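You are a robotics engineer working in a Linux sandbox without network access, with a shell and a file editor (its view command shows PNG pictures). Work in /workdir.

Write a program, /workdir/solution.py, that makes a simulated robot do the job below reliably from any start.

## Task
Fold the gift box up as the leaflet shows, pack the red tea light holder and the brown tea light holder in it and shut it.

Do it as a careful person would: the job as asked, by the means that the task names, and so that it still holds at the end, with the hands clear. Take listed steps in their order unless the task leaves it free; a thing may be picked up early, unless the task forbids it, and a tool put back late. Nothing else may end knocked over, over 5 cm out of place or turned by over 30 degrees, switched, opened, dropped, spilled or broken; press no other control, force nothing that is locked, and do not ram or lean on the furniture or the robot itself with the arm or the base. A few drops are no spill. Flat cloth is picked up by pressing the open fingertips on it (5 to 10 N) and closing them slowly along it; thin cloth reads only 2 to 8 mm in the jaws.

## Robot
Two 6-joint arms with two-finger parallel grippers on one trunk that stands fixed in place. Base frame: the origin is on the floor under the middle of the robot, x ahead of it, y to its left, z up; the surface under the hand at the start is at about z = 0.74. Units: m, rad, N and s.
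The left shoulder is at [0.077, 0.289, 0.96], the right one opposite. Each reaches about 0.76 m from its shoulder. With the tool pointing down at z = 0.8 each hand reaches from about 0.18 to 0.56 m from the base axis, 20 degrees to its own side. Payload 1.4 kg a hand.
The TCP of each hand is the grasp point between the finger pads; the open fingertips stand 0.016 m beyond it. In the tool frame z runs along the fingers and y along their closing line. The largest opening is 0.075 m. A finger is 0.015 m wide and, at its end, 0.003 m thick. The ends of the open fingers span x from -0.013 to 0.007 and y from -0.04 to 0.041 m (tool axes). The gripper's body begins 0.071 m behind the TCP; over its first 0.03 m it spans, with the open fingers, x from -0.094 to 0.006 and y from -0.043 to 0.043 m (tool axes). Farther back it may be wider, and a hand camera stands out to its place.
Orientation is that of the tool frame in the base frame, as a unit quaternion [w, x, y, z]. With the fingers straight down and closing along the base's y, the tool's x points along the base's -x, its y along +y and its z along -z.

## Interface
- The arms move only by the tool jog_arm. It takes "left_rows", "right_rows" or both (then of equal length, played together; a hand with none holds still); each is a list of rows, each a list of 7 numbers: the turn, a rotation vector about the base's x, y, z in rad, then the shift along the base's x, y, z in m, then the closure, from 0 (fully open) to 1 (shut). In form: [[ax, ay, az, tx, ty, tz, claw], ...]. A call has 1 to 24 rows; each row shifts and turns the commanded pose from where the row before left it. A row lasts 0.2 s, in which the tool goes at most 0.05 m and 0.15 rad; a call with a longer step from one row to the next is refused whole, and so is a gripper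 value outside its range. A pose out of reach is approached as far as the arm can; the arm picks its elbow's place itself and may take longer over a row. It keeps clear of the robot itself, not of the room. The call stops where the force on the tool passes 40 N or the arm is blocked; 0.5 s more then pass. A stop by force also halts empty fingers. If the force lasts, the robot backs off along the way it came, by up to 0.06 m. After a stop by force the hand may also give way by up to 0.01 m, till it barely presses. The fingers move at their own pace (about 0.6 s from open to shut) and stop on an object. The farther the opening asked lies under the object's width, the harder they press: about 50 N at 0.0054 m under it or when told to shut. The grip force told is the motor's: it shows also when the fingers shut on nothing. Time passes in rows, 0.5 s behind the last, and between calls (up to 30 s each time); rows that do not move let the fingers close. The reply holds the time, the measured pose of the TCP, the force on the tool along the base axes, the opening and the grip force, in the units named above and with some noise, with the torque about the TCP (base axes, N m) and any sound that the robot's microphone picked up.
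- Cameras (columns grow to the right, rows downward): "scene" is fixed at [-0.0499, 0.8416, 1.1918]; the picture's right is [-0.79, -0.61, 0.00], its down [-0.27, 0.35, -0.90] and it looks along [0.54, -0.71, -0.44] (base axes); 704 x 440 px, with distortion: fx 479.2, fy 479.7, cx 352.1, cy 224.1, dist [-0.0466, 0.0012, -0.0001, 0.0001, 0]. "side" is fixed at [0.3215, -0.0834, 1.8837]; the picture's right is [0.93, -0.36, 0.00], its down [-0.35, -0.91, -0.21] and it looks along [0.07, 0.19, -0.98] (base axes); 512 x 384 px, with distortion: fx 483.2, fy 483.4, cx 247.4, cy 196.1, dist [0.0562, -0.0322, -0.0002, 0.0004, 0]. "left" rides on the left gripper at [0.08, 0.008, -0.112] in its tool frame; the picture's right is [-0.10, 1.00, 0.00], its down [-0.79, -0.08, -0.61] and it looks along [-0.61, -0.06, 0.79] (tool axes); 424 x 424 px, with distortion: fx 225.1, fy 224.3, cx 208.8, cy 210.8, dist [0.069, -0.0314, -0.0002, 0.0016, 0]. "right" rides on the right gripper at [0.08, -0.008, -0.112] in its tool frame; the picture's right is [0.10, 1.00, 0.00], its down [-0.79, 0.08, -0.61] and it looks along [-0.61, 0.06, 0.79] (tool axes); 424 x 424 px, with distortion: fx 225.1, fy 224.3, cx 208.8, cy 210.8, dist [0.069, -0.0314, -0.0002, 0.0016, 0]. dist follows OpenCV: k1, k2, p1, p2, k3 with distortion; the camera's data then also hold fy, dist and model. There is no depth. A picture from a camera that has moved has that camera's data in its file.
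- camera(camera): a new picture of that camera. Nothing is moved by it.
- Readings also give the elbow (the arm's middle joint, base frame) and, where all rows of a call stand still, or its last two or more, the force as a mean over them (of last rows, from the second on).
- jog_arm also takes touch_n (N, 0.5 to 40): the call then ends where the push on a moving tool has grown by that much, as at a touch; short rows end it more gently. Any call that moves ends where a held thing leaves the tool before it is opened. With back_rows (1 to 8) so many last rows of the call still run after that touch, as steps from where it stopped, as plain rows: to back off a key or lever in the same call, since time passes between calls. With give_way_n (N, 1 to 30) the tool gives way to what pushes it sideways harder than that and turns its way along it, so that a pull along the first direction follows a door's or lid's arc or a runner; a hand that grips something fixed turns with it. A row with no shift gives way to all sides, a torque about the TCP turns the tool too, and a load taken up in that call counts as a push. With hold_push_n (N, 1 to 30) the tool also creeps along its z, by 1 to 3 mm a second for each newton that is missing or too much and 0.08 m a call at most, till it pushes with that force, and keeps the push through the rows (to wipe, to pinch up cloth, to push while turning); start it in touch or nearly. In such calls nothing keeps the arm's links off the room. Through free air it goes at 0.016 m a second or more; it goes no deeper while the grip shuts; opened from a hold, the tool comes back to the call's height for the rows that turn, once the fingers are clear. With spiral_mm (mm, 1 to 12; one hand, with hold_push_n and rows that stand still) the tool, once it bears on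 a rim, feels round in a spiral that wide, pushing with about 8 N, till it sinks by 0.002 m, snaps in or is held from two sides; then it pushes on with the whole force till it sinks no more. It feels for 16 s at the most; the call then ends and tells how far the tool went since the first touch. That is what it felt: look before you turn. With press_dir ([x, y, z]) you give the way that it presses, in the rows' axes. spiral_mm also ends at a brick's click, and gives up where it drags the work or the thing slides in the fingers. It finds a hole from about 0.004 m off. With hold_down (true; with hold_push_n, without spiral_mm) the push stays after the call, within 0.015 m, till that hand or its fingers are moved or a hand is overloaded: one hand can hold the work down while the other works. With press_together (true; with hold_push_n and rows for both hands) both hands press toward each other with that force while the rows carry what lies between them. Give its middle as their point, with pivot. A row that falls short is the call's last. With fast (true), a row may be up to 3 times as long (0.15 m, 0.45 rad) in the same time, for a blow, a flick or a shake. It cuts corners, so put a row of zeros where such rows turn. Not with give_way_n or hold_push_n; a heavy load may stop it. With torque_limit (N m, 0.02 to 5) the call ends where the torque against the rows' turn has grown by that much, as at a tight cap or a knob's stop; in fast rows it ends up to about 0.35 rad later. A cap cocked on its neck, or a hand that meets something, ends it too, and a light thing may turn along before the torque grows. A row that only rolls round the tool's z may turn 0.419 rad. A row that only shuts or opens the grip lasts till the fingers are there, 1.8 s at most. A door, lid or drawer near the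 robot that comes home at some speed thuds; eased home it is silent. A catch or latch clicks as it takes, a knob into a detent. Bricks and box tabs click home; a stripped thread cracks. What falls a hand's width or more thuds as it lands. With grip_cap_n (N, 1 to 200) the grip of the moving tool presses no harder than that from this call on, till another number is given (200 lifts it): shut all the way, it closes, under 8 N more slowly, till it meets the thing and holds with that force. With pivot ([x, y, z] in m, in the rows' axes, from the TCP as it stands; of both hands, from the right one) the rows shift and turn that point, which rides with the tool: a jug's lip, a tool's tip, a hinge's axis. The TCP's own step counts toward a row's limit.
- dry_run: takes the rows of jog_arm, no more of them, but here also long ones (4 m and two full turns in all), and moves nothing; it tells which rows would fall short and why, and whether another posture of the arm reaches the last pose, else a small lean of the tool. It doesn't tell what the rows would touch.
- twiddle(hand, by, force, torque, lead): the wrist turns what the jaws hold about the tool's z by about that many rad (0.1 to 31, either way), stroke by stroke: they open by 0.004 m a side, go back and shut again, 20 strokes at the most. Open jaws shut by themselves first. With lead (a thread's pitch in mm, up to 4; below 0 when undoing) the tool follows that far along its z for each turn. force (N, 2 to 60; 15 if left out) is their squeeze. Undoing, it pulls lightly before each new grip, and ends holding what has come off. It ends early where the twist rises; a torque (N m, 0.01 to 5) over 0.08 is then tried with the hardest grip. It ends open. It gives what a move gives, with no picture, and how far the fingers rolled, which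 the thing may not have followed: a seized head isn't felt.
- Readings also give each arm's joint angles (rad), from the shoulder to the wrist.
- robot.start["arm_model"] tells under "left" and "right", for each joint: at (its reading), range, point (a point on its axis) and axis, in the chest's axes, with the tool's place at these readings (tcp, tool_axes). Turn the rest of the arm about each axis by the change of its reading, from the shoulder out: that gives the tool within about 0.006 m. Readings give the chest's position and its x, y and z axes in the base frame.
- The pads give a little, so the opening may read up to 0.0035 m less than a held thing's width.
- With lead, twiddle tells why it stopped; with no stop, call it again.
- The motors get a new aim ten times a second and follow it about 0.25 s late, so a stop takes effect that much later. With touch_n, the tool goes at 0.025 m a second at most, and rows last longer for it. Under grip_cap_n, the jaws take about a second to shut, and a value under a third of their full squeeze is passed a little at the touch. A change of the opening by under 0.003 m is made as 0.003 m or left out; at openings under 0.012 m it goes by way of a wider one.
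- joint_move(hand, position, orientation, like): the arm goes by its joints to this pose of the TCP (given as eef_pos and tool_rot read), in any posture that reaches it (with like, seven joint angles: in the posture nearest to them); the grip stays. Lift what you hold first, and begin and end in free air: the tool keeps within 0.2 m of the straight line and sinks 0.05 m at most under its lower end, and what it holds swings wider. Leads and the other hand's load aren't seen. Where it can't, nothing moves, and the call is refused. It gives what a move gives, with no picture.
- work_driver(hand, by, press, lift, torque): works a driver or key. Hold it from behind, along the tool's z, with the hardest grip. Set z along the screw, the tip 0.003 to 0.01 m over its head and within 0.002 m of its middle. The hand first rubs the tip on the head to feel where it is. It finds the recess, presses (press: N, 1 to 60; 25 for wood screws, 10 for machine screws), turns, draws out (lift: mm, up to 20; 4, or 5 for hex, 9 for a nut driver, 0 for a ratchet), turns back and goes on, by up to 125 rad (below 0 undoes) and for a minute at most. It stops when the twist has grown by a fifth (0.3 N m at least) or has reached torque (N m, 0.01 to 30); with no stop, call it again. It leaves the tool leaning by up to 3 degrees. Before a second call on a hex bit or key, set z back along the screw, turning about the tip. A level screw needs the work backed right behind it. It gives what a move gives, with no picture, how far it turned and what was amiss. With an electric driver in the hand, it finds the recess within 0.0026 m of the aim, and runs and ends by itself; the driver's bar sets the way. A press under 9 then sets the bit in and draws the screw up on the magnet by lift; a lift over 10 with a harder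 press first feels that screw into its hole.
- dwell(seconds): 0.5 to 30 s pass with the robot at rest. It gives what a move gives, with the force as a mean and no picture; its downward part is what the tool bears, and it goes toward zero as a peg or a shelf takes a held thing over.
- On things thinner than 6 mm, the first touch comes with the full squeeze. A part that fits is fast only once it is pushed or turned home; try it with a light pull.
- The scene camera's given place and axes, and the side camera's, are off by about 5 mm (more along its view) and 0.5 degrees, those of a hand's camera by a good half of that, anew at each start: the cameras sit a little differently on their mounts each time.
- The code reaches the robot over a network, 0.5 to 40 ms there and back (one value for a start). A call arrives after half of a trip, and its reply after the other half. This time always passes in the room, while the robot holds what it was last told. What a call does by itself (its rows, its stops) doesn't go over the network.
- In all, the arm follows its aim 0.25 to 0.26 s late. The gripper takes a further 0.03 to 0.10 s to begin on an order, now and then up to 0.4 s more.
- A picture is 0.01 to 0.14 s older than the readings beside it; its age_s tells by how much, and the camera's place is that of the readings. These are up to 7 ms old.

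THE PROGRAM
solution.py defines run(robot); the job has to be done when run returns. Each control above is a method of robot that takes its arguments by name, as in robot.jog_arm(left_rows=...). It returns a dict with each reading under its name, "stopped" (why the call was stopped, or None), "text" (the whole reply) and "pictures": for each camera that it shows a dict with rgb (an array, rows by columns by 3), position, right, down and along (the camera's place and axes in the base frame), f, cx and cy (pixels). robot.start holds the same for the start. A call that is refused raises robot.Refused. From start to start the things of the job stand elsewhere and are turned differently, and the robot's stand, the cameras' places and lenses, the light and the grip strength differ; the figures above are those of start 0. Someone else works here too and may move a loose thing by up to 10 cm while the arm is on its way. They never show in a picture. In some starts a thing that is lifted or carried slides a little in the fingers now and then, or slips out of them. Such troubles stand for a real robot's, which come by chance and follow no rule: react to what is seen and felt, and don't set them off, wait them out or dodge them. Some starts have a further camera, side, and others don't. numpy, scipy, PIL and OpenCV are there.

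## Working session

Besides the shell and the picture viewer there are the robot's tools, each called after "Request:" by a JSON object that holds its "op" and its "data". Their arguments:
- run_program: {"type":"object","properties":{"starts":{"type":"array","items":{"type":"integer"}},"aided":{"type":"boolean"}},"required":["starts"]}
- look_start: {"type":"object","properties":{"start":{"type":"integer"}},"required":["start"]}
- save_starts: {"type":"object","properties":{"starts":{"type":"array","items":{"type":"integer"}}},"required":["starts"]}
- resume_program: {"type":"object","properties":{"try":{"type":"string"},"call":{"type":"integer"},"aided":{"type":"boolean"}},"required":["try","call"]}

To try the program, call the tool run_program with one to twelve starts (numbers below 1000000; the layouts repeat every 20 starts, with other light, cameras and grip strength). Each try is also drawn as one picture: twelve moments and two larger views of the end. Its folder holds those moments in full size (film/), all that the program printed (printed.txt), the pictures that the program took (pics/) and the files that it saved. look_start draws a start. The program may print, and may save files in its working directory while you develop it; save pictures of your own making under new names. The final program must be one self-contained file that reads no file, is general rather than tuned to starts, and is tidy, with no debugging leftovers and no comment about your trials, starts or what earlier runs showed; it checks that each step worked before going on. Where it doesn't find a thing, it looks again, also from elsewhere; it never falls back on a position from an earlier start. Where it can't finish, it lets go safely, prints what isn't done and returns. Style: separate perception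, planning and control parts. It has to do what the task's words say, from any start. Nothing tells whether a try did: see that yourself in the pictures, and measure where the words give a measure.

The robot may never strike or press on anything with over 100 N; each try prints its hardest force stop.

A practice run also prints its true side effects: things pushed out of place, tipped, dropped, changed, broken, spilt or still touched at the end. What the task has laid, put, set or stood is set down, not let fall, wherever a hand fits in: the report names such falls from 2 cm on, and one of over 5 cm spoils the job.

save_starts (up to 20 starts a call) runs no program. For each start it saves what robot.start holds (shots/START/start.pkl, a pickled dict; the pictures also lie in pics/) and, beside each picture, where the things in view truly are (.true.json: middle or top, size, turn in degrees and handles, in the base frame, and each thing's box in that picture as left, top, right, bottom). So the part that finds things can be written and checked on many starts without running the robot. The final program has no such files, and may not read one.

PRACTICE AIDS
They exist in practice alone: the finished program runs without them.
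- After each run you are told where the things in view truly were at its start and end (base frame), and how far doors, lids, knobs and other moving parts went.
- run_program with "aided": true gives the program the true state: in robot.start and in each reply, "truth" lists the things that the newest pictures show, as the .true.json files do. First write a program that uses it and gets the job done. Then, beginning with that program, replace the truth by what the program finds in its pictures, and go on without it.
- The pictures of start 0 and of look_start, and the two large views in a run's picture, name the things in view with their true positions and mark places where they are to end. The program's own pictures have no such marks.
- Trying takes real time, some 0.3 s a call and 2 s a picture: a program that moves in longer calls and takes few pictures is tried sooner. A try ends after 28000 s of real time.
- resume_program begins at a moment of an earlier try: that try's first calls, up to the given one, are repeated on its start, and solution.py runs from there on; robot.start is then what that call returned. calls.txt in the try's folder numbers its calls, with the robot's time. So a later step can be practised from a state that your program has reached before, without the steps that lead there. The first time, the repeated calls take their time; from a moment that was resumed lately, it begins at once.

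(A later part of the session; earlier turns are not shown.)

```bash
cd /workdir; tools/s 099_start67; tools/l 099_start67 B 60 | cut -c1-220
```

```text
## 099_start67
20 survey;235 S1;364 S2;381 T;404 E1;444 E2;502 E3;519 HITCH row 3 (row 3: the arm would meet the other arm; short by 0.016 m and 0.0 rad);555 E4;656 R;750 W1;808 W2;867 P;969 B;992 H1;1019 HITCH row 1 (row 1: the arm would meet the robot's body; short by 0.008 m and 0.017 r;1036 HITCH no free way;1050 HITCH row 1 (row 1: the arm would meet the robot's body; short by 0.004 m and 0.0 rad;1068 HITCH row 1 (row 1: the arm would meet the robot's body; short by 0.006 m and 0.0 rad;1085 HITCH row 1 (row 1: the arm would meet the robot's body; short by 0.003 m and 0.0 rad;1099 HITCH row 1 (row 1: the arm would meet the robot's body; short by 0.004 m and 0.0 rad;UNFINISHED 7 attempts have failed;1107 fail;wall 1485 MB 449 clock 2897.3 n 1108;
969 === MARK B t 2602 B43 RB87 LB86 D5 P60 (345, 57, 0, -1, 0)
971 carry left 0 Grasp(foot=array([197, -143, 740 ]), yaw=(105), pitch=14) Grasp(foot=array([286, 70, 743 ]), yaw=(120), pitch=14) | r [-103 -231 188] F[0 0 0] f6 w7
974 look l q0.81/0 j[3 1 1] LF=102~(90) R=85(90) RF=81(90) err [-17 8 1]
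977 holder [5 -2 0 ] | l [-131 -208 88] F[0 0 0] f9 w75 g0 |? B43? RB87? LB86? D5? P60??
979 holder [1 1 0 ] | l [-127 -211 44] F[0 0 0] f2 w75 g0 |? B43? RB87? LB86? D5? P60??
981 down | l [-125 -208 12] F[0 -1 -4] f8 w74 g0 |? B43? RB87? LB86? D5? P60??
982 gripped | l [-123 -210 12 ] F[0 -1 -3] f6 w56 g26 |? B43? RB87? LB86? D5? P60??
989 set | l [-42 6 11] F[0 -1 -4] f5 w56 g26 | B43 RB87 LB86? D5 P60?
992 === MARK H1 t 2641 B43 RB87 LB86 D5 P60 (345, 57, 0, -1, 0)
994 carry right 1 Grasp(foot=array([267, -423, 740 ]), yaw=(0), pitch=0) Grasp(foot=array([366, 70 , 743 ]), yaw=(225), pitch=0) | r [-30 -470 185] F[0 0 0] f6 w75 g
997 look r q0.85/0 j[1 -3 -3] LF=81~(90) RF=81(90) err [-17 9 1]
1002 holder [-2 2 0 ] | r [-62 -490 88] F[0 0 0] f2 w75 g0 |? B43? RB87? LB86? D5 P60
1004 holder [-21 1 0 ] | r [-64 -487 44] F[0 0 0] f2 w75 g0 |? B43? RB87? LB86? D5 P60
1008 down | r [-87 -487 22] F[2 1 -16] f18 w75 g0 |? B43? RB87? LB86? D5 P60
1009 gripped | r [-88 -486 13] F[1 0 -9] f1 w40 g0 |? B43? RB87? LB86? D5 P60
1014 carry right 0 Grasp(foot=array([168, -434, 740 ]), yaw=(90), pitch=14) Grasp(foot=array([371, 56, 743 ]), yaw=(225), pitch=14) | r [-55 -467 185] F[0 0 0] f7 w7
1016 look r q0.81/0 j[1 1 1] LF=81~(90) RF=80(90) err [-18 9 1]
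1019 HALT row 1 (row 1: the arm would meet the robot's body; short by 0 m and 0 rad) | r [-159 -494 91] F[0 0 1] f1 w75 g0 |? B43? RB87? LB86? D5 P60 [(1019, 'right 
1019 HITCH row 1 (row 1: the arm would meet the robot's body; short by 0 m and 0 rad) | r [-159 -494 91] F[0 0 1] f1 w75 g0 |? B43? RB87? LB86? D5 P60
1025 look l q0.92/0 j[-4 2 -1] LF=78~(90?) err [-15 7 1]
1027 carry right -0 Grasp(foot=array([168, -432, 740 ]), yaw=(90), pitch=14) Grasp(foot=array([374, 54, 743 ]), yaw=(225), pitch=14) | r [-132 -519 187] F[0 0 0] f5 
1030 look r q0.71/0 j[2 -2 0] LF=81~(90) RF=80(90) err [-17 8 2]
1032 HALT row 2 (row 2: the arm would meet the robot's body; short by 0 m and 0 rad) | r [-167 -491 97] F[-2 -1 -6] f3 w75 g0 |? B43? RB87? LB86? D5 P60 [(1032, 'rig
1034 HALT row 12 (row 12: the arm would meet the robot's body; short by 0 m and 0 rad) | r [-168 -492 80 ] F[0 0 1] f2 w75 g0 |? B43? RB87? LB86? D5 P60 [(1034, 'rig
1036 HALT row 12 (row 12: the arm would meet the robot's body; short by 0 m and 0 rad) | r [-168 -491 83] F[-1 -1 -2] f4 w75 g0 |? B43? RB87? LB86? D5 P60 [(1036, 'r
1036 HITCH no free way | r [-168 -491 83] F[-1 -1 -2] f4 w75 g0 |? B43? RB87? LB86? D5 P60
1042 look l q0.90/0 j[-1 2 -1] P=55(60) LF=79~(90?) err [-16 7 1]
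1044 carry right -1 Grasp(foot=array([169, -432, 740 ]), yaw=(90), pitch=14) Grasp(foot=array([373, 53, 743 ]), yaw=(225), pitch=14) | r [-127 -516 187] F[0 0 0] f7 
1047 look r q0.79/0 j[2 -3 0] LF=82~(90) RF=80(90) err [-17 9 1]
1050 HALT row 1 (row 1: the arm would meet the robot's body; short by 0 m and 0 rad) | r [-159 -495 86] F[0 0 1] f1 w75 g0 |? B43? RB87? LB86? D5 P60 [(1050, 'right 
1050 HITCH row 1 (row 1: the arm would meet the robot's body; short by 0 m and 0 rad) | r [-159 -495 86] F[0 0 1] f1 w75 g0 |? B43? RB87? LB86? D5 P60
1056 look l q0.88/0 j[-3 2 1] P=55(60) LF=80~(90?) err [-15 7 1]
1058 carry right -1 Grasp(foot=array([167, -432, 740 ]), yaw=(90), pitch=14) Grasp(foot=array([374, 54, 743 ]), yaw=(225), pitch=14) | r [-130 -518 187 ] F[0 0 0] f4
1061 look r q0.74/0 j[1 -1 0] LF=82~(90) RF=80(90) err [-16 9 1]
1063 HALT row 2 (row 2: the arm would meet the robot's body; short by 0 m and 0 rad) | r [-167 -486 93] F[-2 -1 -4] f3 w75 g0 |? B43? RB87? LB86? D5 P60 [(1063, 'rig
1065 HALT row 12 (row 12: the arm would meet the robot's body; short by 0 m and 0 rad) | r [-168 -498 81] F[0 0 1] f5 w75 g0 |? B43? RB87? LB86? D5 P60 [(1065, 'righ
1068 HALT row 1 (row 1: the arm would meet the robot's body; short by 0 m and 0 rad) | r [-162 -493 88] F[0 0 0] f2 w75 g0 |? B43? RB87? LB86? D5 P60 [(1068, 'right 
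1068 HITCH row 1 (row 1: the arm would meet the robot's body; short by 0 m and 0 rad) | r [-162 -493 88] F[0 0 0] f2 w75 g0 |? B43? RB87? LB86? D5 P60
1074 look l q0.87/0 j[-2 3 0] P=55(60) LF=80~(90?) err [-14 6 1]
1076 carry right -2 Grasp(foot=array([169, -432, 740 ]), yaw=(90), pitch=14) Grasp(foot=array([374, 53, 743 ]), yaw=(225), pitch=14) | r [-133 -513 189] F[0 0 0] f6 
1079 look r q0.80/0 j[2 -3 0] LF=82~(90) RF=79(90) err [-16 8 2]
1081 HALT row 2 (row 2: the arm would meet the robot's body; short by 0 m and 0 rad) | r [-167 -490 92] F[1 1 5] f3 w75 g0 |? B43? RB87? LB86? D5 P60 [(1081, 'right 
1085 HALT row 1 (row 1: the arm would meet the robot's body; short by 0 m and 0 rad) | r [-162 -495 89] F[0 0 0] f1 w75 g0 |? B43? RB87? LB86? D5 P60 [(1085, 'right 
1085 HITCH row 1 (row 1: the arm would meet the robot's body; short by 0 m and 0 rad) | r [-162 -495 89] F[0 0 0] f1 w75 g0 |? B43? RB87? LB86? D5 P60
1091 look l q0.89/0 j[0 1 0] P=55(60) LF=80~(90?) err [-16 7 1]
1093 carry right -2 Grasp(foot=array([169, -433, 740 ]), yaw=(90), pitch=14) Grasp(foot=array([373, 53, 743 ]), yaw=(225), pitch=14) | r [-128 -517 189] F[0 0 0] f5 
1096 look r q0.77/0 j[1 -1 0] LF=82~(90) RF=79(90) err [-17 8 2]
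1099 HALT row 1 (row 1: the arm would meet the robot's body; short by 0 m and 0 rad) | r [-161 -494 87] F[1 0 1] f2 w75 g0 |? B43? RB87? LB86? D5 P60 [(1099, 'right 
1099 HITCH row 1 (row 1: the arm would meet the robot's body; short by 0 m and 0 rad) | r [-161 -494 87] F[1 0 1] f2 w75 g0 |? B43? RB87? LB86? D5 P60
1105 look l q0.90/0 j[-2 2 0] P=55(60) LF=80~(90?) err [-15 6 1]
UNFINISHED 7 attempts have failed
1107 === MARK fail t 2897 B43 RB87 LB86 D5 P60 (345, 57, 0, -1, 0)
wall 1485 MB 449 clock 2897 n 1108
```

```bash
cd /workdir; tools/l 099_start67 survey 60 | cut -c1-260 | grep -v " look " | head -40; ls runs/099_start67 runs/099_start67/pics | head -60
```

```text
20 === MARK survey t 32 (270, 169, 0, 1, 0)
20 plan left 0 Stroke(length=47, flip=1, pitch=24, along=25, roll=32, press=20, grip=13) None | r [-36 -652 263] F[0 0 0] f2 w75 g0 | 
29 grip 11 62 | l [72 17 2 ] F[0 0 -21] f20 w62 g0 | 
30 top 35 51 | l [74 15 1] F[0 0 -22] f23 w53 g0 | R3
36 plan left 0 Stroke(length=47, flip=1, pitch=24, along=25, roll=32, press=20, grip=13) None | l [48 15 139] F[0 0 0] f3 w75 g0 | R3
43 grip 14 64 | l [70 20 1] F[-1 -1 -21] f21 w64 g8 | R3
44 top 40 52 | l [71 18 0] F[0 0 -22] f21 w52 g0 | R3
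51 plan left 0 Stroke(length=47, flip=1, pitch=24, along=25, roll=32, press=20, grip=13) None | r [20 -39 121] F[0 0 0] f9 w75 g0 | R3
60 grip 14 64 | l [70 20 1] F[0 -1 -20] f19 w64 g9 | R4
61 top 41 53 | l [68 18 -0] F[-1 0 -21] f24 w52 g0 | R3
67 plan left 0 Stroke(length=47, flip=1, pitch=12, along=0, roll=24, press=20, grip=13) None | l [21 32 130 ] F[0 0 0] f4 w75 g0 | R3
75 grip 11 61 | l [72 -6 0] F[-1 -1 -19] f18 w62 g0 | R3
76 top 28 51 | l [75 -9 -0] F[-2 -1 -19] f18 w57 g9 | R24
82 plan left 0 Stroke(length=47, flip=1, pitch=0, along=-25, roll=24, press=20, grip=13) None | l [21 34 126] F[0 0 0] f4 w75 g0 | R9
90 grip 13 62 | l [71 -30 -1] F[-1 -1 -19] f20 w62 g4 | R9
91 top 33 52 | l [74 -32 -1] F[-3 -1 -18] f17 w56 g8 | R34
97 plan left 0 Stroke(length=47, flip=1, pitch=0, along=0, roll=24, press=20, grip=13) None | l [43 -16 139] F[0 0 0] f3 w75 g0 | R15
105 grip 16 62 | l [67 -5 -0] F[0 -1 -20] f17 w62 g0 | R15
106 top 45 53 | l [68 -8 -0] F[-2 0 -19] f17 w54 g2 | R44
112 plan left 0 Stroke(length=47, flip=1, pitch=12, along=0, roll=24, press=20, grip=13) None | l [26 38 130 ] F[0 0 0] f2 w75 g0 | R23
120 grip 17 63 | l [67 -3 -0] F[0 -1 -19] f21 w63 g4 | R23
121 top 52 51 | l [70 -7 -0] F[-3 -1 -18] f18 w53 g3 | R54
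127 plan left 0 Stroke(length=47, flip=1, pitch=12, along=0, roll=24, press=20, grip=13) None | l [111 5 140 ] F[0 0 0] f7 w75 g0 | R29
135 grip 17 62 | l [66 -5 0] F[-1 -1 -20] f18 w62 g0 | R29
136 top 58 49 | l [70 -8 0] F[-2 -1 -20] f20 w50 g0 | R60
142 plan left 0 Stroke(length=47, flip=1, pitch=12, along=0, roll=24, press=20, grip=13) None | l [105 8 135] F[0 0 0] f4 w75 g0 | R33
149 grip 20 62 | l [63 -3 0] F[0 -1 -21] f19 w63 g0 | R33
150 top 64 49 | l [63 -5 -0] F[-1 -1 -21] f21 w48 g0 | R73
156 plan left 0 Stroke(length=47, flip=1, pitch=12, along=0, roll=24, press=20, grip=13) None | l [107 5 136] F[0 0 0] f2 w73 g0 | R41
164 grip 22 69 | l [65 -6 1] F[-1 -1 -21] f17 w70 g0 | R41
165 top 125 18 | l [66 -9 3] F[0 -1 -22] f22 w19 g5 | R114
171 slide left Pinch(name='far side', flip=1, pitch=0, along=0) [258 164] 15 0 | l [15 -25 139] F[0 0 0] f2 w75 g0 | R64
181 plan left 0 Stroke(length=47, flip=1, pitch=0, along=0, roll=32, press=20, grip=13) None | l [41 -51 129] F[0 0 0] f1 w74 g0 | R64
190 grip 39 68 | l [46 -6 0] F[-1 -1 -19] f16 w68 g0 | R64
191 top 148 22 | l [47 -9 4 ] F[-1 -1 -20] f17 w24 g5 | RF-3 R136 RB-3
runs/099_start67:
calls.txt
ck1107.pkl
ck20.pkl
ck235.pkl
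ck364.pkl
ck381.pkl
ck404.pkl
ck444.pkl
ck502.pkl
ck555.pkl
ck656.pkl
ck750.pkl
ck808.pkl
ck867.pkl
ck969.pkl
ck992.pkl
film
film.png
look020.jpg
look023.jpg
look036.jpg
look038.jpg
look051.jpg
look055.jpg
look067.jpg
look069.jpg
look082.jpg
look084.jpg
look097.jpg
look099.jpg
look1016.jpg
look1025.jpg
look1030.jpg
look1042.jpg
look1047.jpg
look1056.jpg
look1061.jpg
look1074.jpg
look1079.jpg
look1091.jpg
look1096.jpg
look1105.jpg
look112.jpg
look114.jpg
look127.jpg
look129.jpg
look142.jpg
look144.jpg
look156.jpg
look158.jpg
look171.jpg
look173.jpg
look181.jpg
look183.jpg
look198.jpg
look200.jpg
look215.jpg
look217.jpg
look219.jpg
```

```bash
cd /workdir; cat src/70_job.py
```

```text
# ======================================================================================
# The job
# ======================================================================================

def rest_angle(reached, held):
    """Where a crease comes to rest after having been bent to an angle and held there for a while."""
    return reached - (10 + 0.4 * reached) * (0.76 + 0.26 * np.exp(-held / 15))


# Angles, each with its spread, at which panels stand when the box is in a certain state.
FRONT_CREASED = {"front wall": (13, 3), "wall top": (65, 3), "inner wall": (6, 3)}
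FRONT_LOCKED = {"front wall": (89, 1.5), "wall top": (88, 1.5), "inner wall": (91, 1.5), "near side": (89, 2),
                "far side": (89, 2), "near front ear": (88, 3), "far front ear": (88, 3)}
FRONT_SPRUNG = {"front wall": (52, 5), "wall top": (54, 3), "inner wall": (55, 8)}
BACK_RAISED = {"back wall": (43, 3), "lid": (6, 3)}
LID_BENT = {"back wall": (0, 1.5), "lid": (33, 4)}
LID_SHUT = {"back wall": (88, 2), "lid": (91, 3), "flap": (89, 2)}
LID_SPRUNG = {"back wall": (55, 7), "lid": (55, 12), "flap": (60, 6)}


class Job:
    """The steps of the job, each repeated until the cameras bear it out."""

    def __init__(self, robot):
        self.body = Body(robot)
        self.tracker, self.planner, self.room = self.body.tracker, self.body.planner, self.body.planner.room
        self.holders = {}
        self.eyes = []
        self.guesses = [{}]
        self.rolled = False

    # ---- keeping track ---------------------------------------------------------------

    def survey(self):
        """Find the blank, the holders and all else on the table, and learn the arms' reading errors."""
        body, tracker, views = self.body, self.tracker, []
        for side, way in (("right", -1), ("left", 1)):
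            for x, y in ((250, 60), (480, 60), (480, 340), (250, 420), (380, 540)):
                with suppress(Halted):
                    views.append(body.view_of((x, way * y, TABLE), [side]))
        for view in views:
            body.place_view(view)
        if not tracker.discover(views):
            raise Unfinished("the blank was not found")
        for view in views:
            body.place_view(view)
        seen = [holder for view in views for holder in find_holders(view, np.array([400, -50, TABLE]), 400)]
        for holder in sorted(seen, key=lambda holder: holder.clarity):
            self.holders[holder.colour] = holder
        self.room.survey(views, tracker.panel_poses(), list(self.holders.values()))
        note("survey", *map(len, body.mount_shifts.values()), self.room.front, *[holder.foot for holder in self.holders.values()])

    def glance(self, side):
        """Bring the estimate up to date from a hand's camera; tells whether the box was recognised."""
        return self.tracker.observe(self.body.view(side))

    def look(self, side):
        """As glance, but halts unless the box is seen about where it was."""
        before, view = self.tracker.box, self.body.view(side)
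        if not self.tracker.observe(view) and overlap(view, self.tracker.panel_poses()) < 0.92:
            raise Halted("the box was not recognised")
        if np.linalg.norm(self.tracker.box[:3, 3] - before[:3, 3]) > 20:
            raise Halted("the box has moved")

    def find_box(self):
        """Search for the box from above, from one place after another, and see which guess at its state holds."""
        tracker = self.tracker
        tracker.loosen(40, 12, [name for name in BLANK.names[1:] if tracker.angle(name) > 5], 3)
        for shift in ((0, 0, 0), (60, -60, 0), (-60, 60, 0), (60, 90, 0), (-60, -90, 0)):
            with suppress(Halted):
                view = self.body.view_of(tracker.box[:3, 3] + shift, distances=(380, 430, 330))
                if tracker.observe_either(view, self.guesses, search=130):
                    self.guesses, self.eyes = [{}], []
                    return
            tracker.loosen(0, 0, BLANK.names[1:], 4)
        raise Unfinished("the box was lost from sight")

    def inspect(self, *names):
        """Look at some panels from a place that suits them."""
        body = self.body
        plan = inspection_plan(self.planner, names, body.lenses, {side: body.pose(side) for side in SIDES}, self.eyes)
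        if plan.side is None:
            raise Halted("no place to look from")
        body.park(other(plan.side))
        body.travel(plan.side, plan.work.aims[0])
        self.eyes.append(place(plan.work.aims[0].pose, CAMERA))
        if not self.glance(plan.side):
            self.find_box()

    def review(self, *names):
        """Look at panels that have just been moved, from other places too if their angles stay in doubt."""
        self.eyes = []
        for _ in range(3):
            self.inspect(*names)
            if self.tracker.doubt(names[0]) < 3:
                break

    def measure(self, name):
        """Look at a panel from further places until the views together leave no doubt about its angle."""
        for _ in range(3):
            if name in self.tracker.unsure:
                self.inspect(name)
        return self.tracker.angle(name)

    def persist(self, done, attempt, tries):
        """Repeat an attempt until it is done, starting afresh after any hitch."""
        self.planner.missed = {side: [] for side in SIDES}
        for left in range(tries, -1, -1):
            try:
                if done():
                    return
                if left:
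                    attempt()
            except Halted as hitch:
                note("HITCH", hitch)
                for side in SIDES:
                    self.body.let_go(side)
                self.find_box()
        raise Unfinished(f"{tries} attempts have failed")

    def check_grip(self, side):
        if not 1.2 < self.body.opening(side) < 14:
            raise Halted("the jaws missed the card")

    # ---- making room -----------------------------------------------------------------

    def site(self, name):
        return BLANK.crease_frame(self.tracker.panel_poses(), name)

    def slide(self, motion, plan):
        """Take the box by a wall and slide it over the table."""
        body, tracker, side, pinch = self.body, self.tracker, plan.side, plan.work.choice
        goal = motion @ tracker.box
        note("slide", side, pinch, goal[:2, 3], np.degrees(np.arctan2(goal[1, 0], goal[0, 0])), plan.merit)
        body.park(other(side))
        body.travel(side, plan.work.aims[0])
        self.look(side)
        body.settle(side, pinch.aim(tracker, 34).raised(35))
        body.settle(side, pinch.aim(tracker, 34), 8)
        held, motion = pinch.aim(tracker, 0), goal @ inverse(tracker.box)
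        free = pinch.aim(tracker, 34).moved(motion)
        body.move(side, [held] * 6, grip=30)
        self.check_grip(side)
        aims = [held.raised(2).moved(part) for part in part_way(tracker.box, motion, np.linspace(0, 1, 9))]
        tracker.expect_box(goal, 6, 4)
        body.move(side, aims, 14)
        body.glide(side, [free, free, free, free.raised(60)], 12)
        self.review("floor")

    def clear_way(self, ways, to_beat):
        """Carry holders aside if a step would then have more room; tells whether one was in the way."""
        planner, cleared = self.planner, False
        self.room.furnish([])
        move = (np.eye(4),) if planner.choose(*ways()).merit > max(to_beat, 0.5) else relocation(planner, *ways(), to_beat)
        for holder in self.loose_holders() if move else ():
            if distances_from_box(self.tracker, [holder.foot], move[0])[0] < 50:
                self.room.furnish(self.others(holder.colour))
                spots = [(foot, max(110 - apart, 0) / 200 + np.linalg.norm(foot - holder.foot) / 1500)
                         for foot, apart in table_spots(planner, move[0])]
                plan = carry_plan(planner, holder.foot, sorted(spots, key=lambda spot: spot[1])[:40])
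                if plan.side:
                    self.carry_holder(holder.colour, plan)
                    self.find_holder(holder.colour)
                    cleared = True
        self.room.furnish(self.loose_holders())
        return cleared

    def arrange(self, ways, ample=0.5):
        """Plan a step, after making more room for it if need be: by sliding the box, or by moving holders."""
        plan = self.planner.choose(*ways())
        for _ in range(4):
            if plan.merit >= ample:
                break
            move = relocation(self.planner, *ways(), max(plan.merit + 0.15, -1))
            best = move[1].merit if move else plan.merit
            if best >= ample or not self.clear_way(ways, max(best + 0.2, -1)):
                if not move:
                    break
                self.slide(*move)
            plan = self.planner.choose(*ways())
        if plan.side is None:
            raise Unfinished("the arms have no room")
        note("plan", plan.side, plan.merit, plan.work.choice, plan.help and (plan.help.choice or place(inverse(self.tracker.box) @ plan.help.aims[1].pose, Z * TIP_Z)))
        return plan

    def pin(self, side, option):
        """Press the blank onto the table with one hand's shut fingers."""
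        body, before = self.body, self.tracker.box
        body.travel(side, option.aims[0])
        self.look(side)
        aim = option.aims[1].moved(self.tracker.box @ inverse(before))
        body.settle(side, aim.raised(10))
        body.move(side, [replace(aim, force=-3 * Z)], 5)
        body.move(side, [aim], 9)

    def take_up(self, plan):
        """Pin the blank down with the helping hand and bring the working one into place."""
        self.pin(other(plan.side), plan.help)
        self.body.travel(plan.side, plan.work.aims[0], make_way=False)
        self.look(plan.side)

    def unpin(self, side):
        self.body.glide(side, [self.body.here(side).raised(25)], 12)

    # ---- folding with one hand -------------------------------------------------------

    def bend(self, name):
        return self.tracker.angle(name) + self.tracker.angle("inner wall") * (name == "wall top")

    def stroke(self, side, name, stroke, goal, hold):
        """Swing a panel towards an angle with one hand and let it go again; tells how far it went, if it did."""
        body, tracker, site, start = self.body, self.tracker, self.site(name), self.bend(name)
        inset, roll, angle, held = stroke.inset(start), stroke.first_roll(start), start, 0
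        steep, press = start > stroke.STEEP, stroke.press
        touch = stroke.aim(site, inset, roll, OPEN, 3)
        try:
            body.glide(side, [stroke.aim(site, inset - 10, roll, OPEN).raised(h) for h in (60, 15)])
            body.settle(side, touch.raised(10))
            body.move(side, [touch], 5)
            body.move(side, [stroke.aim(site, inset, roll, OPEN, press)], 9)
            body.move(side, [stroke.aim(site, inset, roll, stroke.gap(inset, roll, start), press, 2,
                                        0 if steep else 6)], grip=16 if steep else stroke.grip)
            inset = -place(inverse(site) @ body.pose(side), fingertip(-stroke.flip, body.opening(side)))[0]
            note("grip", inset, body.opening(side))
            aims = []
            for roll, angle in stroke.course(inset, start, goal):
                aims.append(stroke.aim(site, inset, roll, stroke.gap(inset, roll, angle), press,
                                       *((3, 1) if steep else (4, 6))))
            body.move(side, aims, 12, slips=2)
            note("top", angle, aims[-1].opening)
            held = hold if angle > goal - 1 or name == "wall top" else 12
            body.wait(held)
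            body.move(side, [stroke.aim(site, inset, roll * 0.7, min(body.opening(side) + 25, OPEN), 12),
                             stroke.aim(site, inset, 0, OPEN, 8)], 12)
            body.glide(side, [stroke.aim(site, inset, 0, OPEN).raised(45)], 15)
            halted = False
        except Halted:
            body.let_go(side)
            halted = True
        tracker.expect_angle(name, max(rest_angle(angle, held), start) - start + tracker.angle(name), 10)
        tracker.loosen(4 + 8 * halted, 1.5 + 2 * halted, moving_with(name)[1:], 14 if angle > 110 and "side" in name else 1.5)
        self.review(name)
        return None if halted else angle

    def fold_up(self, name, low, goal, hold=25, step=7):
        """Crease a panel, by bending it towards a goal, until it rests at `low` degrees or more."""
        body, plan, setbacks, press = self.body, Plan(), [], 20

        def attempt():
            nonlocal goal, low, plan, press
            if plan.merit < 0.5 or not self.planner.still_fits(plan, name):
                plan = self.arrange(lambda: (stroke_options(self.planner, name, setbacks, press), None))
            body.park(other(plan.side))
            body.travel(plan.side, plan.work.choice.key_aims(self.site(name))[0])
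            self.look(plan.side)
            start = self.bend(name)
            reached = self.stroke(plan.side, name, plan.work.choice, *((goal, hold) if start > 48 or goal < 60 else (min(goal, 125), 3)))
            if reached and reached > goal - 1:
                goal += np.clip((low + 2 - self.bend(name)) / 0.7, 0, step)
                low -= 0.7 * (start > low - 6)
            elif self.bend(name) < start + (0.5 if reached else 5):
                setbacks.append(plan.work.choice)
                plan, press = Plan(), 20 if reached else max(press - 2, 16)

        def done():
            if self.bend(name) >= low - 4:
                self.measure(name)
            return self.bend(name) >= low

        self.persist(done, attempt, 28)

    def press_top(self):
        """Press the wall top flat for a while, so that it comes to rest lower."""
        body, spots = self.body, [(x, -140, abs(x) / 500) for x in (-40, 0, 40)]
        plan = self.arrange(lambda: (pin_options(self.planner, spots, 23, touched=moving_with("wall top")), None))
        body.park(other(plan.side))
        self.pin(plan.side, plan.work)
        note("flat")
        body.wait(25)
        self.unpin(plan.side)
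        self.tracker.loosen(1, 0.5, ["wall top"], 8)
        self.review("wall top")

    def open_gap(self):
        """Bend the wall top enough for a finger to get under the inner wall, yet so little that the ears pass over it."""
        self.fold_up("wall top", 9.5, 41, 20, 2)
        with suppress(Unfinished):
            self.persist(lambda: self.bend("wall top") < 18, self.press_top, 1)

    # ---- folding with both hands -----------------------------------------------------

    def twist(self, side, twist, hold):
        body, tracker = self.body, self.tracker
        site, start = twist.site(tracker, twist.name), tracker.angle(twist.name)
        rest = rest_angle(twist.limit, hold)
        body.settle(side, twist.aim(site, start, 34).raised(25))
        body.settle(side, twist.aim(site, start, 34), 8)
        body.move(side, [twist.aim(site, start, 0)] * 7, grip=15)
< truncated lines 301-397 >
...ngertip(0, 0.0))[0]
            note("squeezed")
            body.move(side, [fold.squeezing(site, part * roll, 0, 12) for part in (0, 0.5, 0.5, 1, 1, 1)], slips=3)
            note("rocked")
            body.move(side, [fold.squeezing(site, roll, 16, 2 + roll)] * 4, slips=3)
            note("eased", body.clicks)
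            if body.clicks >= 2:
                break
        free = fold.aim(site, (11, 8), 0, 30)
        body.glide(side, [free, free, free.raised(70)], 12)
        if tracker.observe_either(body.view(side), self.guesses, search=0) and self.front_stands():
            top = fold.pressing(site, middle, 0)
            body.settle(side, top.raised(10))
            with suppress(Halted):
                body.move(side, [fold.pressing(site, middle, press) for press in (3, 10, 16, 22, 26, 26, 26, 26, 0)], 6)
            note("pressed", body.clicks)
            body.glide(side, [top.raised(30)], 12)

    def make_front(self):
        """Do the next pass on the front wall while the other hand pins the floor."""
        tracker, planner = self.tracker, self.planner
        wall, bend = tracker.angle("front wall"), self.bend("wall top")
        ready = self.rolled or bend >= RollOver.READY
        spots = [(x, y, y / 400) for x in (-35, 0, 35) for y in (20, 40, 58)]
        plan = self.arrange(lambda: (roll_over_options(planner, wall) if ready else crease_options(planner, wall, bend),
                                     pin_options(planner, spots, 20)))
        self.take_up(plan)
        tracker.loosen(0, 0, ["near front ear", "far front ear", "near side", "far side"], 3)
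        if ready:
            self.rolled, self.guesses = True, [FRONT_LOCKED, FRONT_SPRUNG]
            self.roll_over(plan.side, plan.work.choice)
            self.unpin(other(plan.side))
        else:
            self.crease_top(plan.side, plan.work.choice)
        self.find_box()

    def front_stands(self):
        return self.bend("wall top") > 165 and self.tracker.angle("front wall") > 80

    def front_locked(self):
        return self.body.clicks and self.front_stands()

    def elevation(self):
        return self.tracker.angle("back wall") + self.tracker.angle("lid")

    def back_raised(self):
        return self.tracker.angle("back wall") > 25 and self.elevation() > 38

    def lift_lid(self, side, swing):
        body, tracker, start, rest = self.body, self.tracker, self.elevation(), 14
        body.settle(side, swing.lifting(tracker, start, 26).backed(32))
        body.settle(side, swing.lifting(tracker, start, 26), 8)
        body.move(side, [swing.lifting(tracker, start, 0)] * 6, grip=30)
        self.check_grip(side)
        up, down = ([swing.lifting(tracker, a, 0) for a in np.linspace(*ends)]
                    for ends in ((start, swing.LIFT, 8), (swing.LIFT, rest, 5)))
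        free = swing.lifting(tracker, rest, 45)
        tracker.expect_angle("back wall", rest, 5)
        tracker.expect_angle("lid", 0, 3)
        body.move(side, up, 12)
        body.wait(4)
        note("lifted")
        body.move(side, down, 12)
        body.glide(side, [free, free, free, Aim(free.backed(50).pose, OPEN)], 12)
        self.look(side)

    def push_lid_up(self, side, swing):
        body, tracker = self.body, self.tracker
        aims = swing.pushing(self.site("back wall"), self.elevation())
        body.glide(side, [aims[0].raised(75)])
        body.settle(side, aims[0], 12)
        self.guesses = [BACK_RAISED, LID_BENT, {}]
        tracker.loosen(2, 1, ["back wall"], 15)
        body.move(side, aims[1:], 10)
        note("pushed")
        body.wait(12)
        back = rotate(tracker.box[:3, :3], Y)
        body.glide(side, [aims[-1].moved(frame(origin=back * 175 - Z * 15)),
                          aims[-1].moved(frame(origin=back * 200 + Z * 50))], 14)

    def raise_back(self):
        tracker, planner = self.tracker, self.planner
        for name in ("near back ear", "far back ear"):
            self.fold_ear(name)
        spots = [(x, y, abs(y + 20) / 300) for x in (-35, 0, 35) for y in (-35, -22, -10)]
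        plan = self.arrange(lambda: (swing_options(planner), planner.rate_card_room(
            pin_options(planner, spots, 20, (0, 11, 22, 34)), poses=posed(tracker, back_wall=90, lid=14))), 0.3)
        self.take_up(plan)
        if self.elevation() < 9:
            self.lift_lid(plan.side, plan.work.choice)
        if self.elevation() >= 9:
            self.push_lid_up(plan.side, plan.work.choice)
        self.unpin(other(plan.side))
        self.find_box()

    # ---- packing ---------------------------------------------------------------------

    def in_box(self, holder):
        x, y, _ = place(inverse(self.tracker.box), holder.foot)
        return abs(x) < 60 and abs(y) < 55

    def spot_holder(self, colour, view, reach):
        """Bring a holder's place up to date from a view; tells whether it is seen there."""
        near = self.holders[colour].foot if colour in self.holders else np.array([400, -100, TABLE])
        seen = [holder for holder in find_holders(view, near, reach) if holder.colour == colour]
        if seen:
            self.holders[colour] = min(seen, key=lambda holder: np.linalg.norm(holder.foot - near))
        return bool(seen)

    def find_holder(self, colour):
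        """Look for a holder where it last was, then all over the table."""
        last = [self.holders[colour].foot] if colour in self.holders else []
        for target in last + [self.tracker.box[:3, 3]] + list(product((270, 500), (-150, -350, 100, 350), [TABLE])):
            with suppress(Halted):
                if self.spot_holder(colour, self.body.view_of(target, distances=(330, 380, 430)), 400):
                    return
        raise Unfinished(f"the {colour} tea light holder was not found")

    def others(self, colour):
        return [holder for holder in self.holders.values() if holder.colour != colour]

    def loose_holders(self):
        return [holder for holder in self.holders.values() if not self.in_box(holder)]

    def carry_holder(self, colour, plan):
        """Pick a holder up and set it down as planned."""
        body, side, pick, put = self.body, plan.side, plan.work.choice, plan.help.choice
        note("carry", side, plan.merit, pick, put)
        body.park(other(side))
        box = self.tracker.box
        if self.in_box(Holder(colour, put.foot, 0)):
            body.travel(side, put.aim(OPEN).raised(put.HOVER))
            self.look(side)
            put.foot = place(self.tracker.box @ inverse(box), put.foot)
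        body.travel(side, pick.aim(OPEN).raised(pick.HOVER))
        for height in (pick.HOVER, 35):
            body.settle(side, pick.aim(OPEN).raised(height))
            if not self.spot_holder(colour, body.view(side), 110) and height == pick.HOVER:
                return
            note("holder", self.holders[colour].foot - pick.foot)
            if np.linalg.norm(self.holders[colour].foot - pick.foot) > 30:
                return
            pick.foot = self.holders[colour].foot
        body.settle(side, pick.aim(OPEN).raised(25))
        body.move(side, [pick.aim(OPEN, 3)], 6)
        note("down")
        body.move(side, [pick.aim(40, 1)] * 6, grip=30)
        note("gripped")
        if not 2 * HOLDER_RADIUS - 6 < body.opening(side) < 2 * HOLDER_RADIUS + 3:
            return body.let_go(side)
        body.glide(side, [pick.aim(40).raised(pick.HOVER)], 15)
        body.travel(side, put.aim(40).raised(put.HOVER), make_way=False)
        body.settle(side, put.aim(40).raised(60))
        body.settle(side, put.aim(40).raised(12), 12)
        body.move(side, [put.aim(40, 4)], 5)
        note("set")
        self.holders[colour].foot = put.foot
        loose = put.aim(put.LOOSE)
        body.glide(side, [replace(loose, force=-2 * Z)] * 3 + [loose.raised(put.HOVER)], 12)

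    def packing_plan(self, colour):
        """How to take a holder into the box, or else to a place from which that is easier."""
        planner, foot = self.planner, self.holders[colour].foot
        inside = box_spots(self.tracker, self.others(colour))
        plan = carry_plan(planner, foot, inside)
        if plan.merit >= 0.3:
            return plan
        onward = [(spot, 1 - carry_plan(planner, spot, inside[::3]).merit) for spot, _ in table_spots(planner)[:40:4]]
        relay = carry_plan(planner, foot, [spot for spot in onward if spot[1] < 1])
        return relay if relay.merit > plan.merit + 0.1 else plan

    def pack(self, colour):
        def attempt():
            for slack in (0, 5, 10):
                self.room.furnish(self.others(colour), slack)
                plan = self.packing_plan(colour)
                if plan.side:
                    return self.carry_holder(colour, plan)
            raise Unfinished(f"the {colour} tea light holder is out of reach")

        def done():
            self.find_holder(colour)
            self.room.furnish(self.loose_holders())
            return self.in_box(self.holders[colour])

        self.persist(done, attempt, 7)

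    # ---- shutting --------------------------------------------------------------------

    def gape(self):
        return 180 - self.elevation()

    def lower_lid(self, plan):
        """Swing the lid down until its flap stands just above the front wall."""
        body, tracker = self.body, self.tracker
        rear, front, straddle, tuck = plan.side, other(plan.side), plan.work.choice, plan.help.choice
        body.park(rear)
        body.travel(front, plan.help.aims[0])
        self.look(front)
        site = self.site("back wall")
        body.settle(front, tuck.stop(site, 0, 10), 10)
        body.move(front, [tuck.stop(site)])
        body.travel(rear, straddle.behind(site, tracker), make_way=False)
        self.look(rear)
        site = self.site("back wall")
        tracker.expect_angle("back wall", 60, 10)
        tracker.expect_angle("lid", 50, 15)
        for gape in (110, 90, 75, 60, 45, 35, 28):
            body.move_together({front: [tuck.stop(site, 2)], rear: [straddle.on_lid(site, gape, 3)]}, 10)
            both("gape", gape)
            if body.lag(rear) > 35:
                raise Halted("the lid does not come down")
        body.wait(8)
        backing = straddle.on_lid(site, 21, 2, 0.0)
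        body.move(rear, [replace(backing, opening=backing.opening - 6)] * 3)
        both("backed")
        body.glide(front, [body.here(front).backed(25), tuck.on_flap(site, 25, 60, 0, 22)], 12)
        tracker.expect_angle("back wall", 88, 2)
        tracker.expect_angle("lid", 70, 5)
        tracker.loosen(4, 1.5, ["flap"], 2)
        self.glance(front)
        for _ in range(3):
            if 19 < self.gape() < 24:
                break
            lift = np.clip(21.5 - self.gape(), -10, 10)
            body.move(rear, [body.holding[rear].moved(frame(origin=Z * lift))] * 2)
            both("trimmed", lift)
            tracker.expect_angle("lid", tracker.angle("lid") - lift, 3)
            tracker.loosen(1, 0.3, ["back wall"], 1)
            self.glance(front)

    def tuck_flap(self, plan):
        """Push the flap in over the front wall and lower the lid after it."""
        body, tracker, rear, front, tuck = self.body, self.tracker, plan.side, other(plan.side), plan.help.choice
        site, gape = self.site("back wall"), self.gape()
        hold = replace(body.here(rear), point=plan.work.aims[-1].point)
        body.settle(front, tuck.on_flap(site, gape, 60, 0, 6), 8)
        for angle in (70, 85, 100, 112, 112):
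            body.servo({rear: hold, front: tuck.on_flap(site, gape - 1, angle)}, 6)
            both("push", gape, angle)
        for share in (0.3, 0.6, 0.9, 1, 1):
            body.servo({rear: hold.raised(-share * (gape - 7)),
                        front: tuck.on_flap(site, gape - 1 - share * (gape - 17), 112 - 5 * share)}, 11)
            both("down", share)
        body.glide(front, [body.here(front).backed(12), tuck.on_flap(site, 25, 60, 0, 22)], 8)
        tracker.expect_angle("lid", 82, 4)
        tracker.expect_angle("flap", 90, 3)
        tracker.loosen(4, 1.5, ["back wall"], 2)
        self.glance(front)

    def press_lid(self, plan):
        body, rear, front, tuck = self.body, plan.side, other(plan.side), plan.help.choice
        site = self.site("back wall")
        body.glide(front, [tuck.on_lid(site, 55), tuck.on_lid(site, 30)], 12)
        for height in (15, 5, 1, 1):
            body.servo({front: tuck.on_lid(site, height)}, 10)
            both("press", height)
        free = Aim(body.pose(rear), OPEN)
        body.glide(rear, [free, free, free.raised(70)])
        body.wait(15)
        both("held")
        body.glide(front, [body.here(front).raised(50)], 12)
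        self.tracker.expect_angles(LID_SHUT)

    def shut(self):
        plan = self.arrange(lambda: (straddle_options(self.planner), tuck_options(self.planner)))
        self.guesses = [{}, BACK_RAISED, LID_SPRUNG]
        self.lower_lid(plan)
        self.tuck_flap(plan)
        self.press_lid(plan)
        self.find_box()
        self.tracker.loosen(0, 0, ["lid"], 5)
        self.measure("lid")

    def steps(self):
        """The whole job: for each step what it achieves, and the action."""
        planner, persist = self.planner, self.persist
        yield "find the blank", self.survey
        for name in sorted(("near side", "far side"), key=lambda n: -planner.choose(stroke_options(planner, n)).merit):
            yield f"fold the {name} up", partial(self.fold_up, name, 84, 148, 60)
        yield "lift the inner wall's edge off the table", self.open_gap
        for name in ("near front ear", "far front ear", "near back ear", "far back ear"):
            yield f"fold the {name} in", partial(self.fold_ear, name)
        yield "fold the front wall up and lock it", partial(persist, self.front_locked, self.make_front, 7)
        for name in ("far wing", "near wing"):
            yield f"fold the {name} in", partial(self.fold_up, name, 91, 157)
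        yield "fold the flap in", partial(self.fold_up, "flap", 58, 114, 5)
        yield "raise the back wall", partial(persist, self.back_raised, self.raise_back, 4)
        for colour in ("red", "brown"):
            yield f"pack the {colour} tea light holder", partial(self.pack, colour)
        yield "shut the lid", partial(persist, lambda: self.gape() < 6, self.shut, 5)

    def withdraw(self):
        """Take both hands clear of everything."""
        for side in SIDES:
            self.body.let_go(side)
            with suppress(Halted):
                self.body.park(side)


def run(robot):
    job = Job(robot)
    steps = job.steps()
    for what, action in steps:
        try:
            action()
        except (Unfinished, Halted, robot.Refused) as reason:
            print(f"Could not {what}: {reason}.")
            print("Also not done:", ", ".join(what for what, _ in steps) or "nothing")
            break
    else:
        print("The box is folded, packed and shut.")
    job.withdraw()
```

```bash
cd /workdir; grep -n -E "carry|holder|gripped|set |slide" runs/099_start67/out.txt | cut -c1-260 | head -30; ls runs/099_start67/pics | head; ls runs/099_start67 | grep -v look; sed -n 985,1015p runs/099_start67/calls.txt | cut -c1-200
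```

```text
67:171 slide left Pinch(name='far side', flip=1, pitch=0, along=0) [258. 164.] 15.0 0.6 | l [ 15.8 -25.  139.7] F[0 0 0] f2 w75 g0 | R64
86:235 carry right 0.8 Grasp(foot=array([301.8, -96.5, 740. ]), yaw=np.float64(15.0), pitch=0) Grasp(foot=array([ 270., -420.,  740.]), yaw=np.float64(0.0), pitch=0) | l [ 73.5  -2.2 149.4] F[0 0 0] f8 w75 g0 | RF-9 R87 RB-10
87:239 holder [-5.8 -0.7  0. ] | r [ -12.3 -265.5   89. ] F[0 0 0] f2 w75 g0 | RF-9 R87? RB-10?
88:241 holder [-0.7  1.5  0. ] | r [ -18.8 -264.4   43.7] F[0 0 0] f3 w75 g0 | RF-9 R87? RB-10?
90:244 gripped | r [ -23.5 -265.1    4.5] F[ 0 -1  3] f5 w56 g31 | RF-9 R87? RB-10?
91:250 set | r [-115.1 -574.5    4.8] F[ 0  0 -1] f1 w56 g32 | RF-9? R87? RB-10?
92:253 carry right 0.5 Grasp(foot=array([181.5, -67.2, 740. ]), yaw=np.float64(75.0), pitch=27) Grasp(foot=array([ 195., -145.,  740.]), yaw=np.float64(105.0), pitch=27) | r [ -76.2 -562.5  188.1] F[0 0 0] f4 w74 g0 | RF-9? R87? RB-10?
93:256 holder [-8.3  4.3  0. ] | r [-124.8 -210.5   88.7] F[0 0 0] f2 w74 g0 | RF-9 R87? RB-10?
94:258 holder [-0.2 -0.1  0. ] | r [-130.5 -206.1   43.6] F[0 0 0] f4 w74 g0 | RF-9 R87? RB-10?
96:263 gripped | r [-127.6 -208.6    9.8] F[-1  2 -3] f4 w56 g26 | RF-9 R87? RB-10?
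97:269 set | r [-123.4 -289.5    9.3] F[-1  0 -5] f9 w56 g26 | RF-9? R87? RB-10?
98:272 slide left Pinch(name='far side', flip=1, pitch=-28, along=30) [348.  -1.] 30.0 0.8 | r [-102.  -315.7  187.2] F[0 0 0] f2 w75 g0 | RF-9? R87? RB-10?
143:404 slide left Pinch(name='far side', flip=1, pitch=-28, along=30) [294.  32.] 15.0 0.8 | r [-48.2 -87.  145.4] F[0 0 0] f8 w75 g0 | I14 T3 LF83 RF-9 R86 RB-10? L87 LB-9
155:444 slide right Pinch(name='near side', flip=1, pitch=-28, along=30) [366.  -1.] 15.0 0.3 | r [ 37.3 -85.5 145.4] F[0 0 0] f9 w75 g0 | I14 T3 LF83 RF83 R87 RB-10 L86 LB-9?
177:506 slide left Pinch(name='near side', flip=-1, pitch=0, along=30) [312.  32.] 15.0 0.8 | l [ 89.8 169.7 177.6] F[0 0 0] f9 w74 g0 | I14? T3? LF83? RF83? R87 RB-9 L87? LB83
196:555 slide left Pinch(name='near side', flip=-1, pitch=0, along=30) [312.  98.] 15.0 0.8 | l [ 56.2  49.3 154.7] F[0 0 0] f10 w75 g0 | I14? T3? LF83 RF83 R88 RB83 L87 LB83
216:601 slide left Pinch(name='far side', flip=1, pitch=0, along=30) [294.  65.] 15.0 0.4 | l [  2.3  49.3 233.3] F[0 0 0] f3 w75 g0 | I8 T69 F12 LF83 RF83 R88 RB83 L85 LB83
249:656 slide right Pinch(name='front wall', flip=-1, pitch=0, along=0) [330. -67.] 15.0 0.7 | l [  3.1  45.7 238.4] F[0 0 0] f7 w75 g0 | I88 T92 F89 LF90 RF90 R89 RB83 L89 LB83
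276:750 slide left Pinch(name='near side', flip=-1, pitch=0, along=0) [330. 230.] 0.0 0.6 | l [-50.1 114.  171.2] F[0 0 0] f6 w75 g0 | I88 T92 F89? LF90 RF90? R89 RB82 L89 LB83 RW95
294:808 slide left Pinch(name='near side', flip=1, pitch=0, along=0) [330. 197.] -0.0 0.9 | l [-87.2 111.2 139.7] F[0 0 0] f6 w75 g0 | I87 T92 F89 LF90 RF90? R89 RB82 L89 LB83 RW95 LW94
321:891 slide left Pinch(name='near side', flip=-1, pitch=0, along=30) [312.  65.] 15.0 0.7 | l [ 51.7  53.7 151.9] F[0 0 0] f8 w75 g0 | I87 T92 F89 LF90 RF90 R89 RB74 L89 LB82 RW95 P64? LW94?
333:932 slide left Pinch(name='near side', flip=-1, pitch=0, along=0) [330.  65.] 0.0 0.3 | l [ 26.5  85.2 147.3] F[0 0 0] f6 w75 g0 | I87 T92 F89? LF90? RF90 R90 RB84 L90 LB82 RW95 P64? LW94
346:971 carry left 0.4 Grasp(foot=array([ 197.1, -143.3,  740. ]), yaw=np.float64(105.0), pitch=14) Grasp(foot=array([286.3,  70.9, 743. ]), yaw=np.float64(120.0), pitch=14) | r [-103.9 -231.8  188.4] F[0 0 0] f6 w75 g0 | I87? T92 F89? LF90 RF90? R90? B43 RB87
348:977 holder [ 5.2 -2.8  0. ] | l [-131.  -208.6   88.5] F[0 0 0] f9 w75 g0 | I87 T92 F89 LF90 RF90 R90? B43? RB87? L89 LB86 RW95? D5? P60? LW94?
349:979 holder [1.3 1.3 0. ] | l [-127.6 -211.3   44.4] F[0 0 0] f2 w75 g0 | I87 T92 F89 LF90 RF90 R90? B43? RB87? L89 LB86 RW95? D5? P60? LW94?
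351:982 gripped | l [-123.2 -210.1   12. ] F[ 0 -1 -3] f6 w56 g26 | I87 T92 F89 LF90 RF90 R90? B43? RB87? L89 LB86 RW95? D5? P60? LW94?
352:989 set | l [-42.6   6.9  11.3] F[ 0 -1 -4] f5 w56 g26 | I87 T92 F89 LF90 RF90 R90 B43 RB87 L89 LB86 RW95? D5 P60? LW94
354:994 carry right 1.0 Grasp(foot=array([ 267.5, -423.9,  740. ]), yaw=np.float64(0.0), pitch=0) Grasp(foot=array([366.1,  70. , 743. ]), yaw=np.float64(225.0), pitch=0) | r [ -30.2 -470.2  185.2] F[0 0 0] f6 w75 g0 | I87 T92 F89? LF90? RF90? R90 B43 RB87 L89
356:1002 holder [-2.1  2.   0. ] | r [ -62.3 -490.1   88.4] F[0 0 0] f2 w75 g0 | I87? T92? F89? LF90? RF90? R90? B43? RB87? L89? LB86? RW95? D5 P60 LW94
357:1004 holder [-21.6   1.6   0. ] | r [ -64.8 -487.1   44.9] F[0 0 0] f2 w75 g0 | I87? T92? F89? LF90? RF90? R90? B43? RB87? L89? LB86? RW95? D5 P60 LW94
000_left.json
000_left.png
000_right.json
000_right.png
000_scene.json
000_scene.png
000_side.json
000_side.png
002_right.json
002_right.png
calls.txt
ck1107.pkl
ck20.pkl
ck235.pkl
ck364.pkl
ck381.pkl
ck404.pkl
ck444.pkl
ck502.pkl
ck555.pkl
ck656.pkl
ck750.pkl
ck808.pkl
ck867.pkl
ck969.pkl
ck992.pkl
film
film.png
out.txt
pics
printed.txt
snap1108.jpg
solution.py
985 2630.5 s jog_arm
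986 2631.2 s jog_arm
987 2632.7 s jog_arm
988 2633.4 s jog_arm
989 2634.9 s jog_arm
990 2637.7 s jog_arm
991 2640.9 s jog_arm
992 2640.9 s camera
993 2644.4 s jog_arm
994 2644.4 s camera
995 2650.1 s jog_arm
996 2655.2 s jog_arm
997 2655.2 s camera
998 2660.9 s jog_arm
999 2663.4 s jog_arm
1000 2664.2 s jog_arm
1001 2665.0 s jog_arm
1002 2665.0 s camera
1003 2666.1 s jog_arm
1004 2666.1 s camera
1005 2667.1 s jog_arm
1006 2667.8 s jog_arm
1007 2668.5 s jog_arm
1008 2670.0 s jog_arm
1009 2671.7 s jog_arm
1010 2673.4 s jog_arm
1011 2674.6 s jog_arm
1012 2675.9 s jog_arm
1013 2680.8 s jog_arm
1014 2680.8 s camera
1015 2688.1 s jog_arm
```

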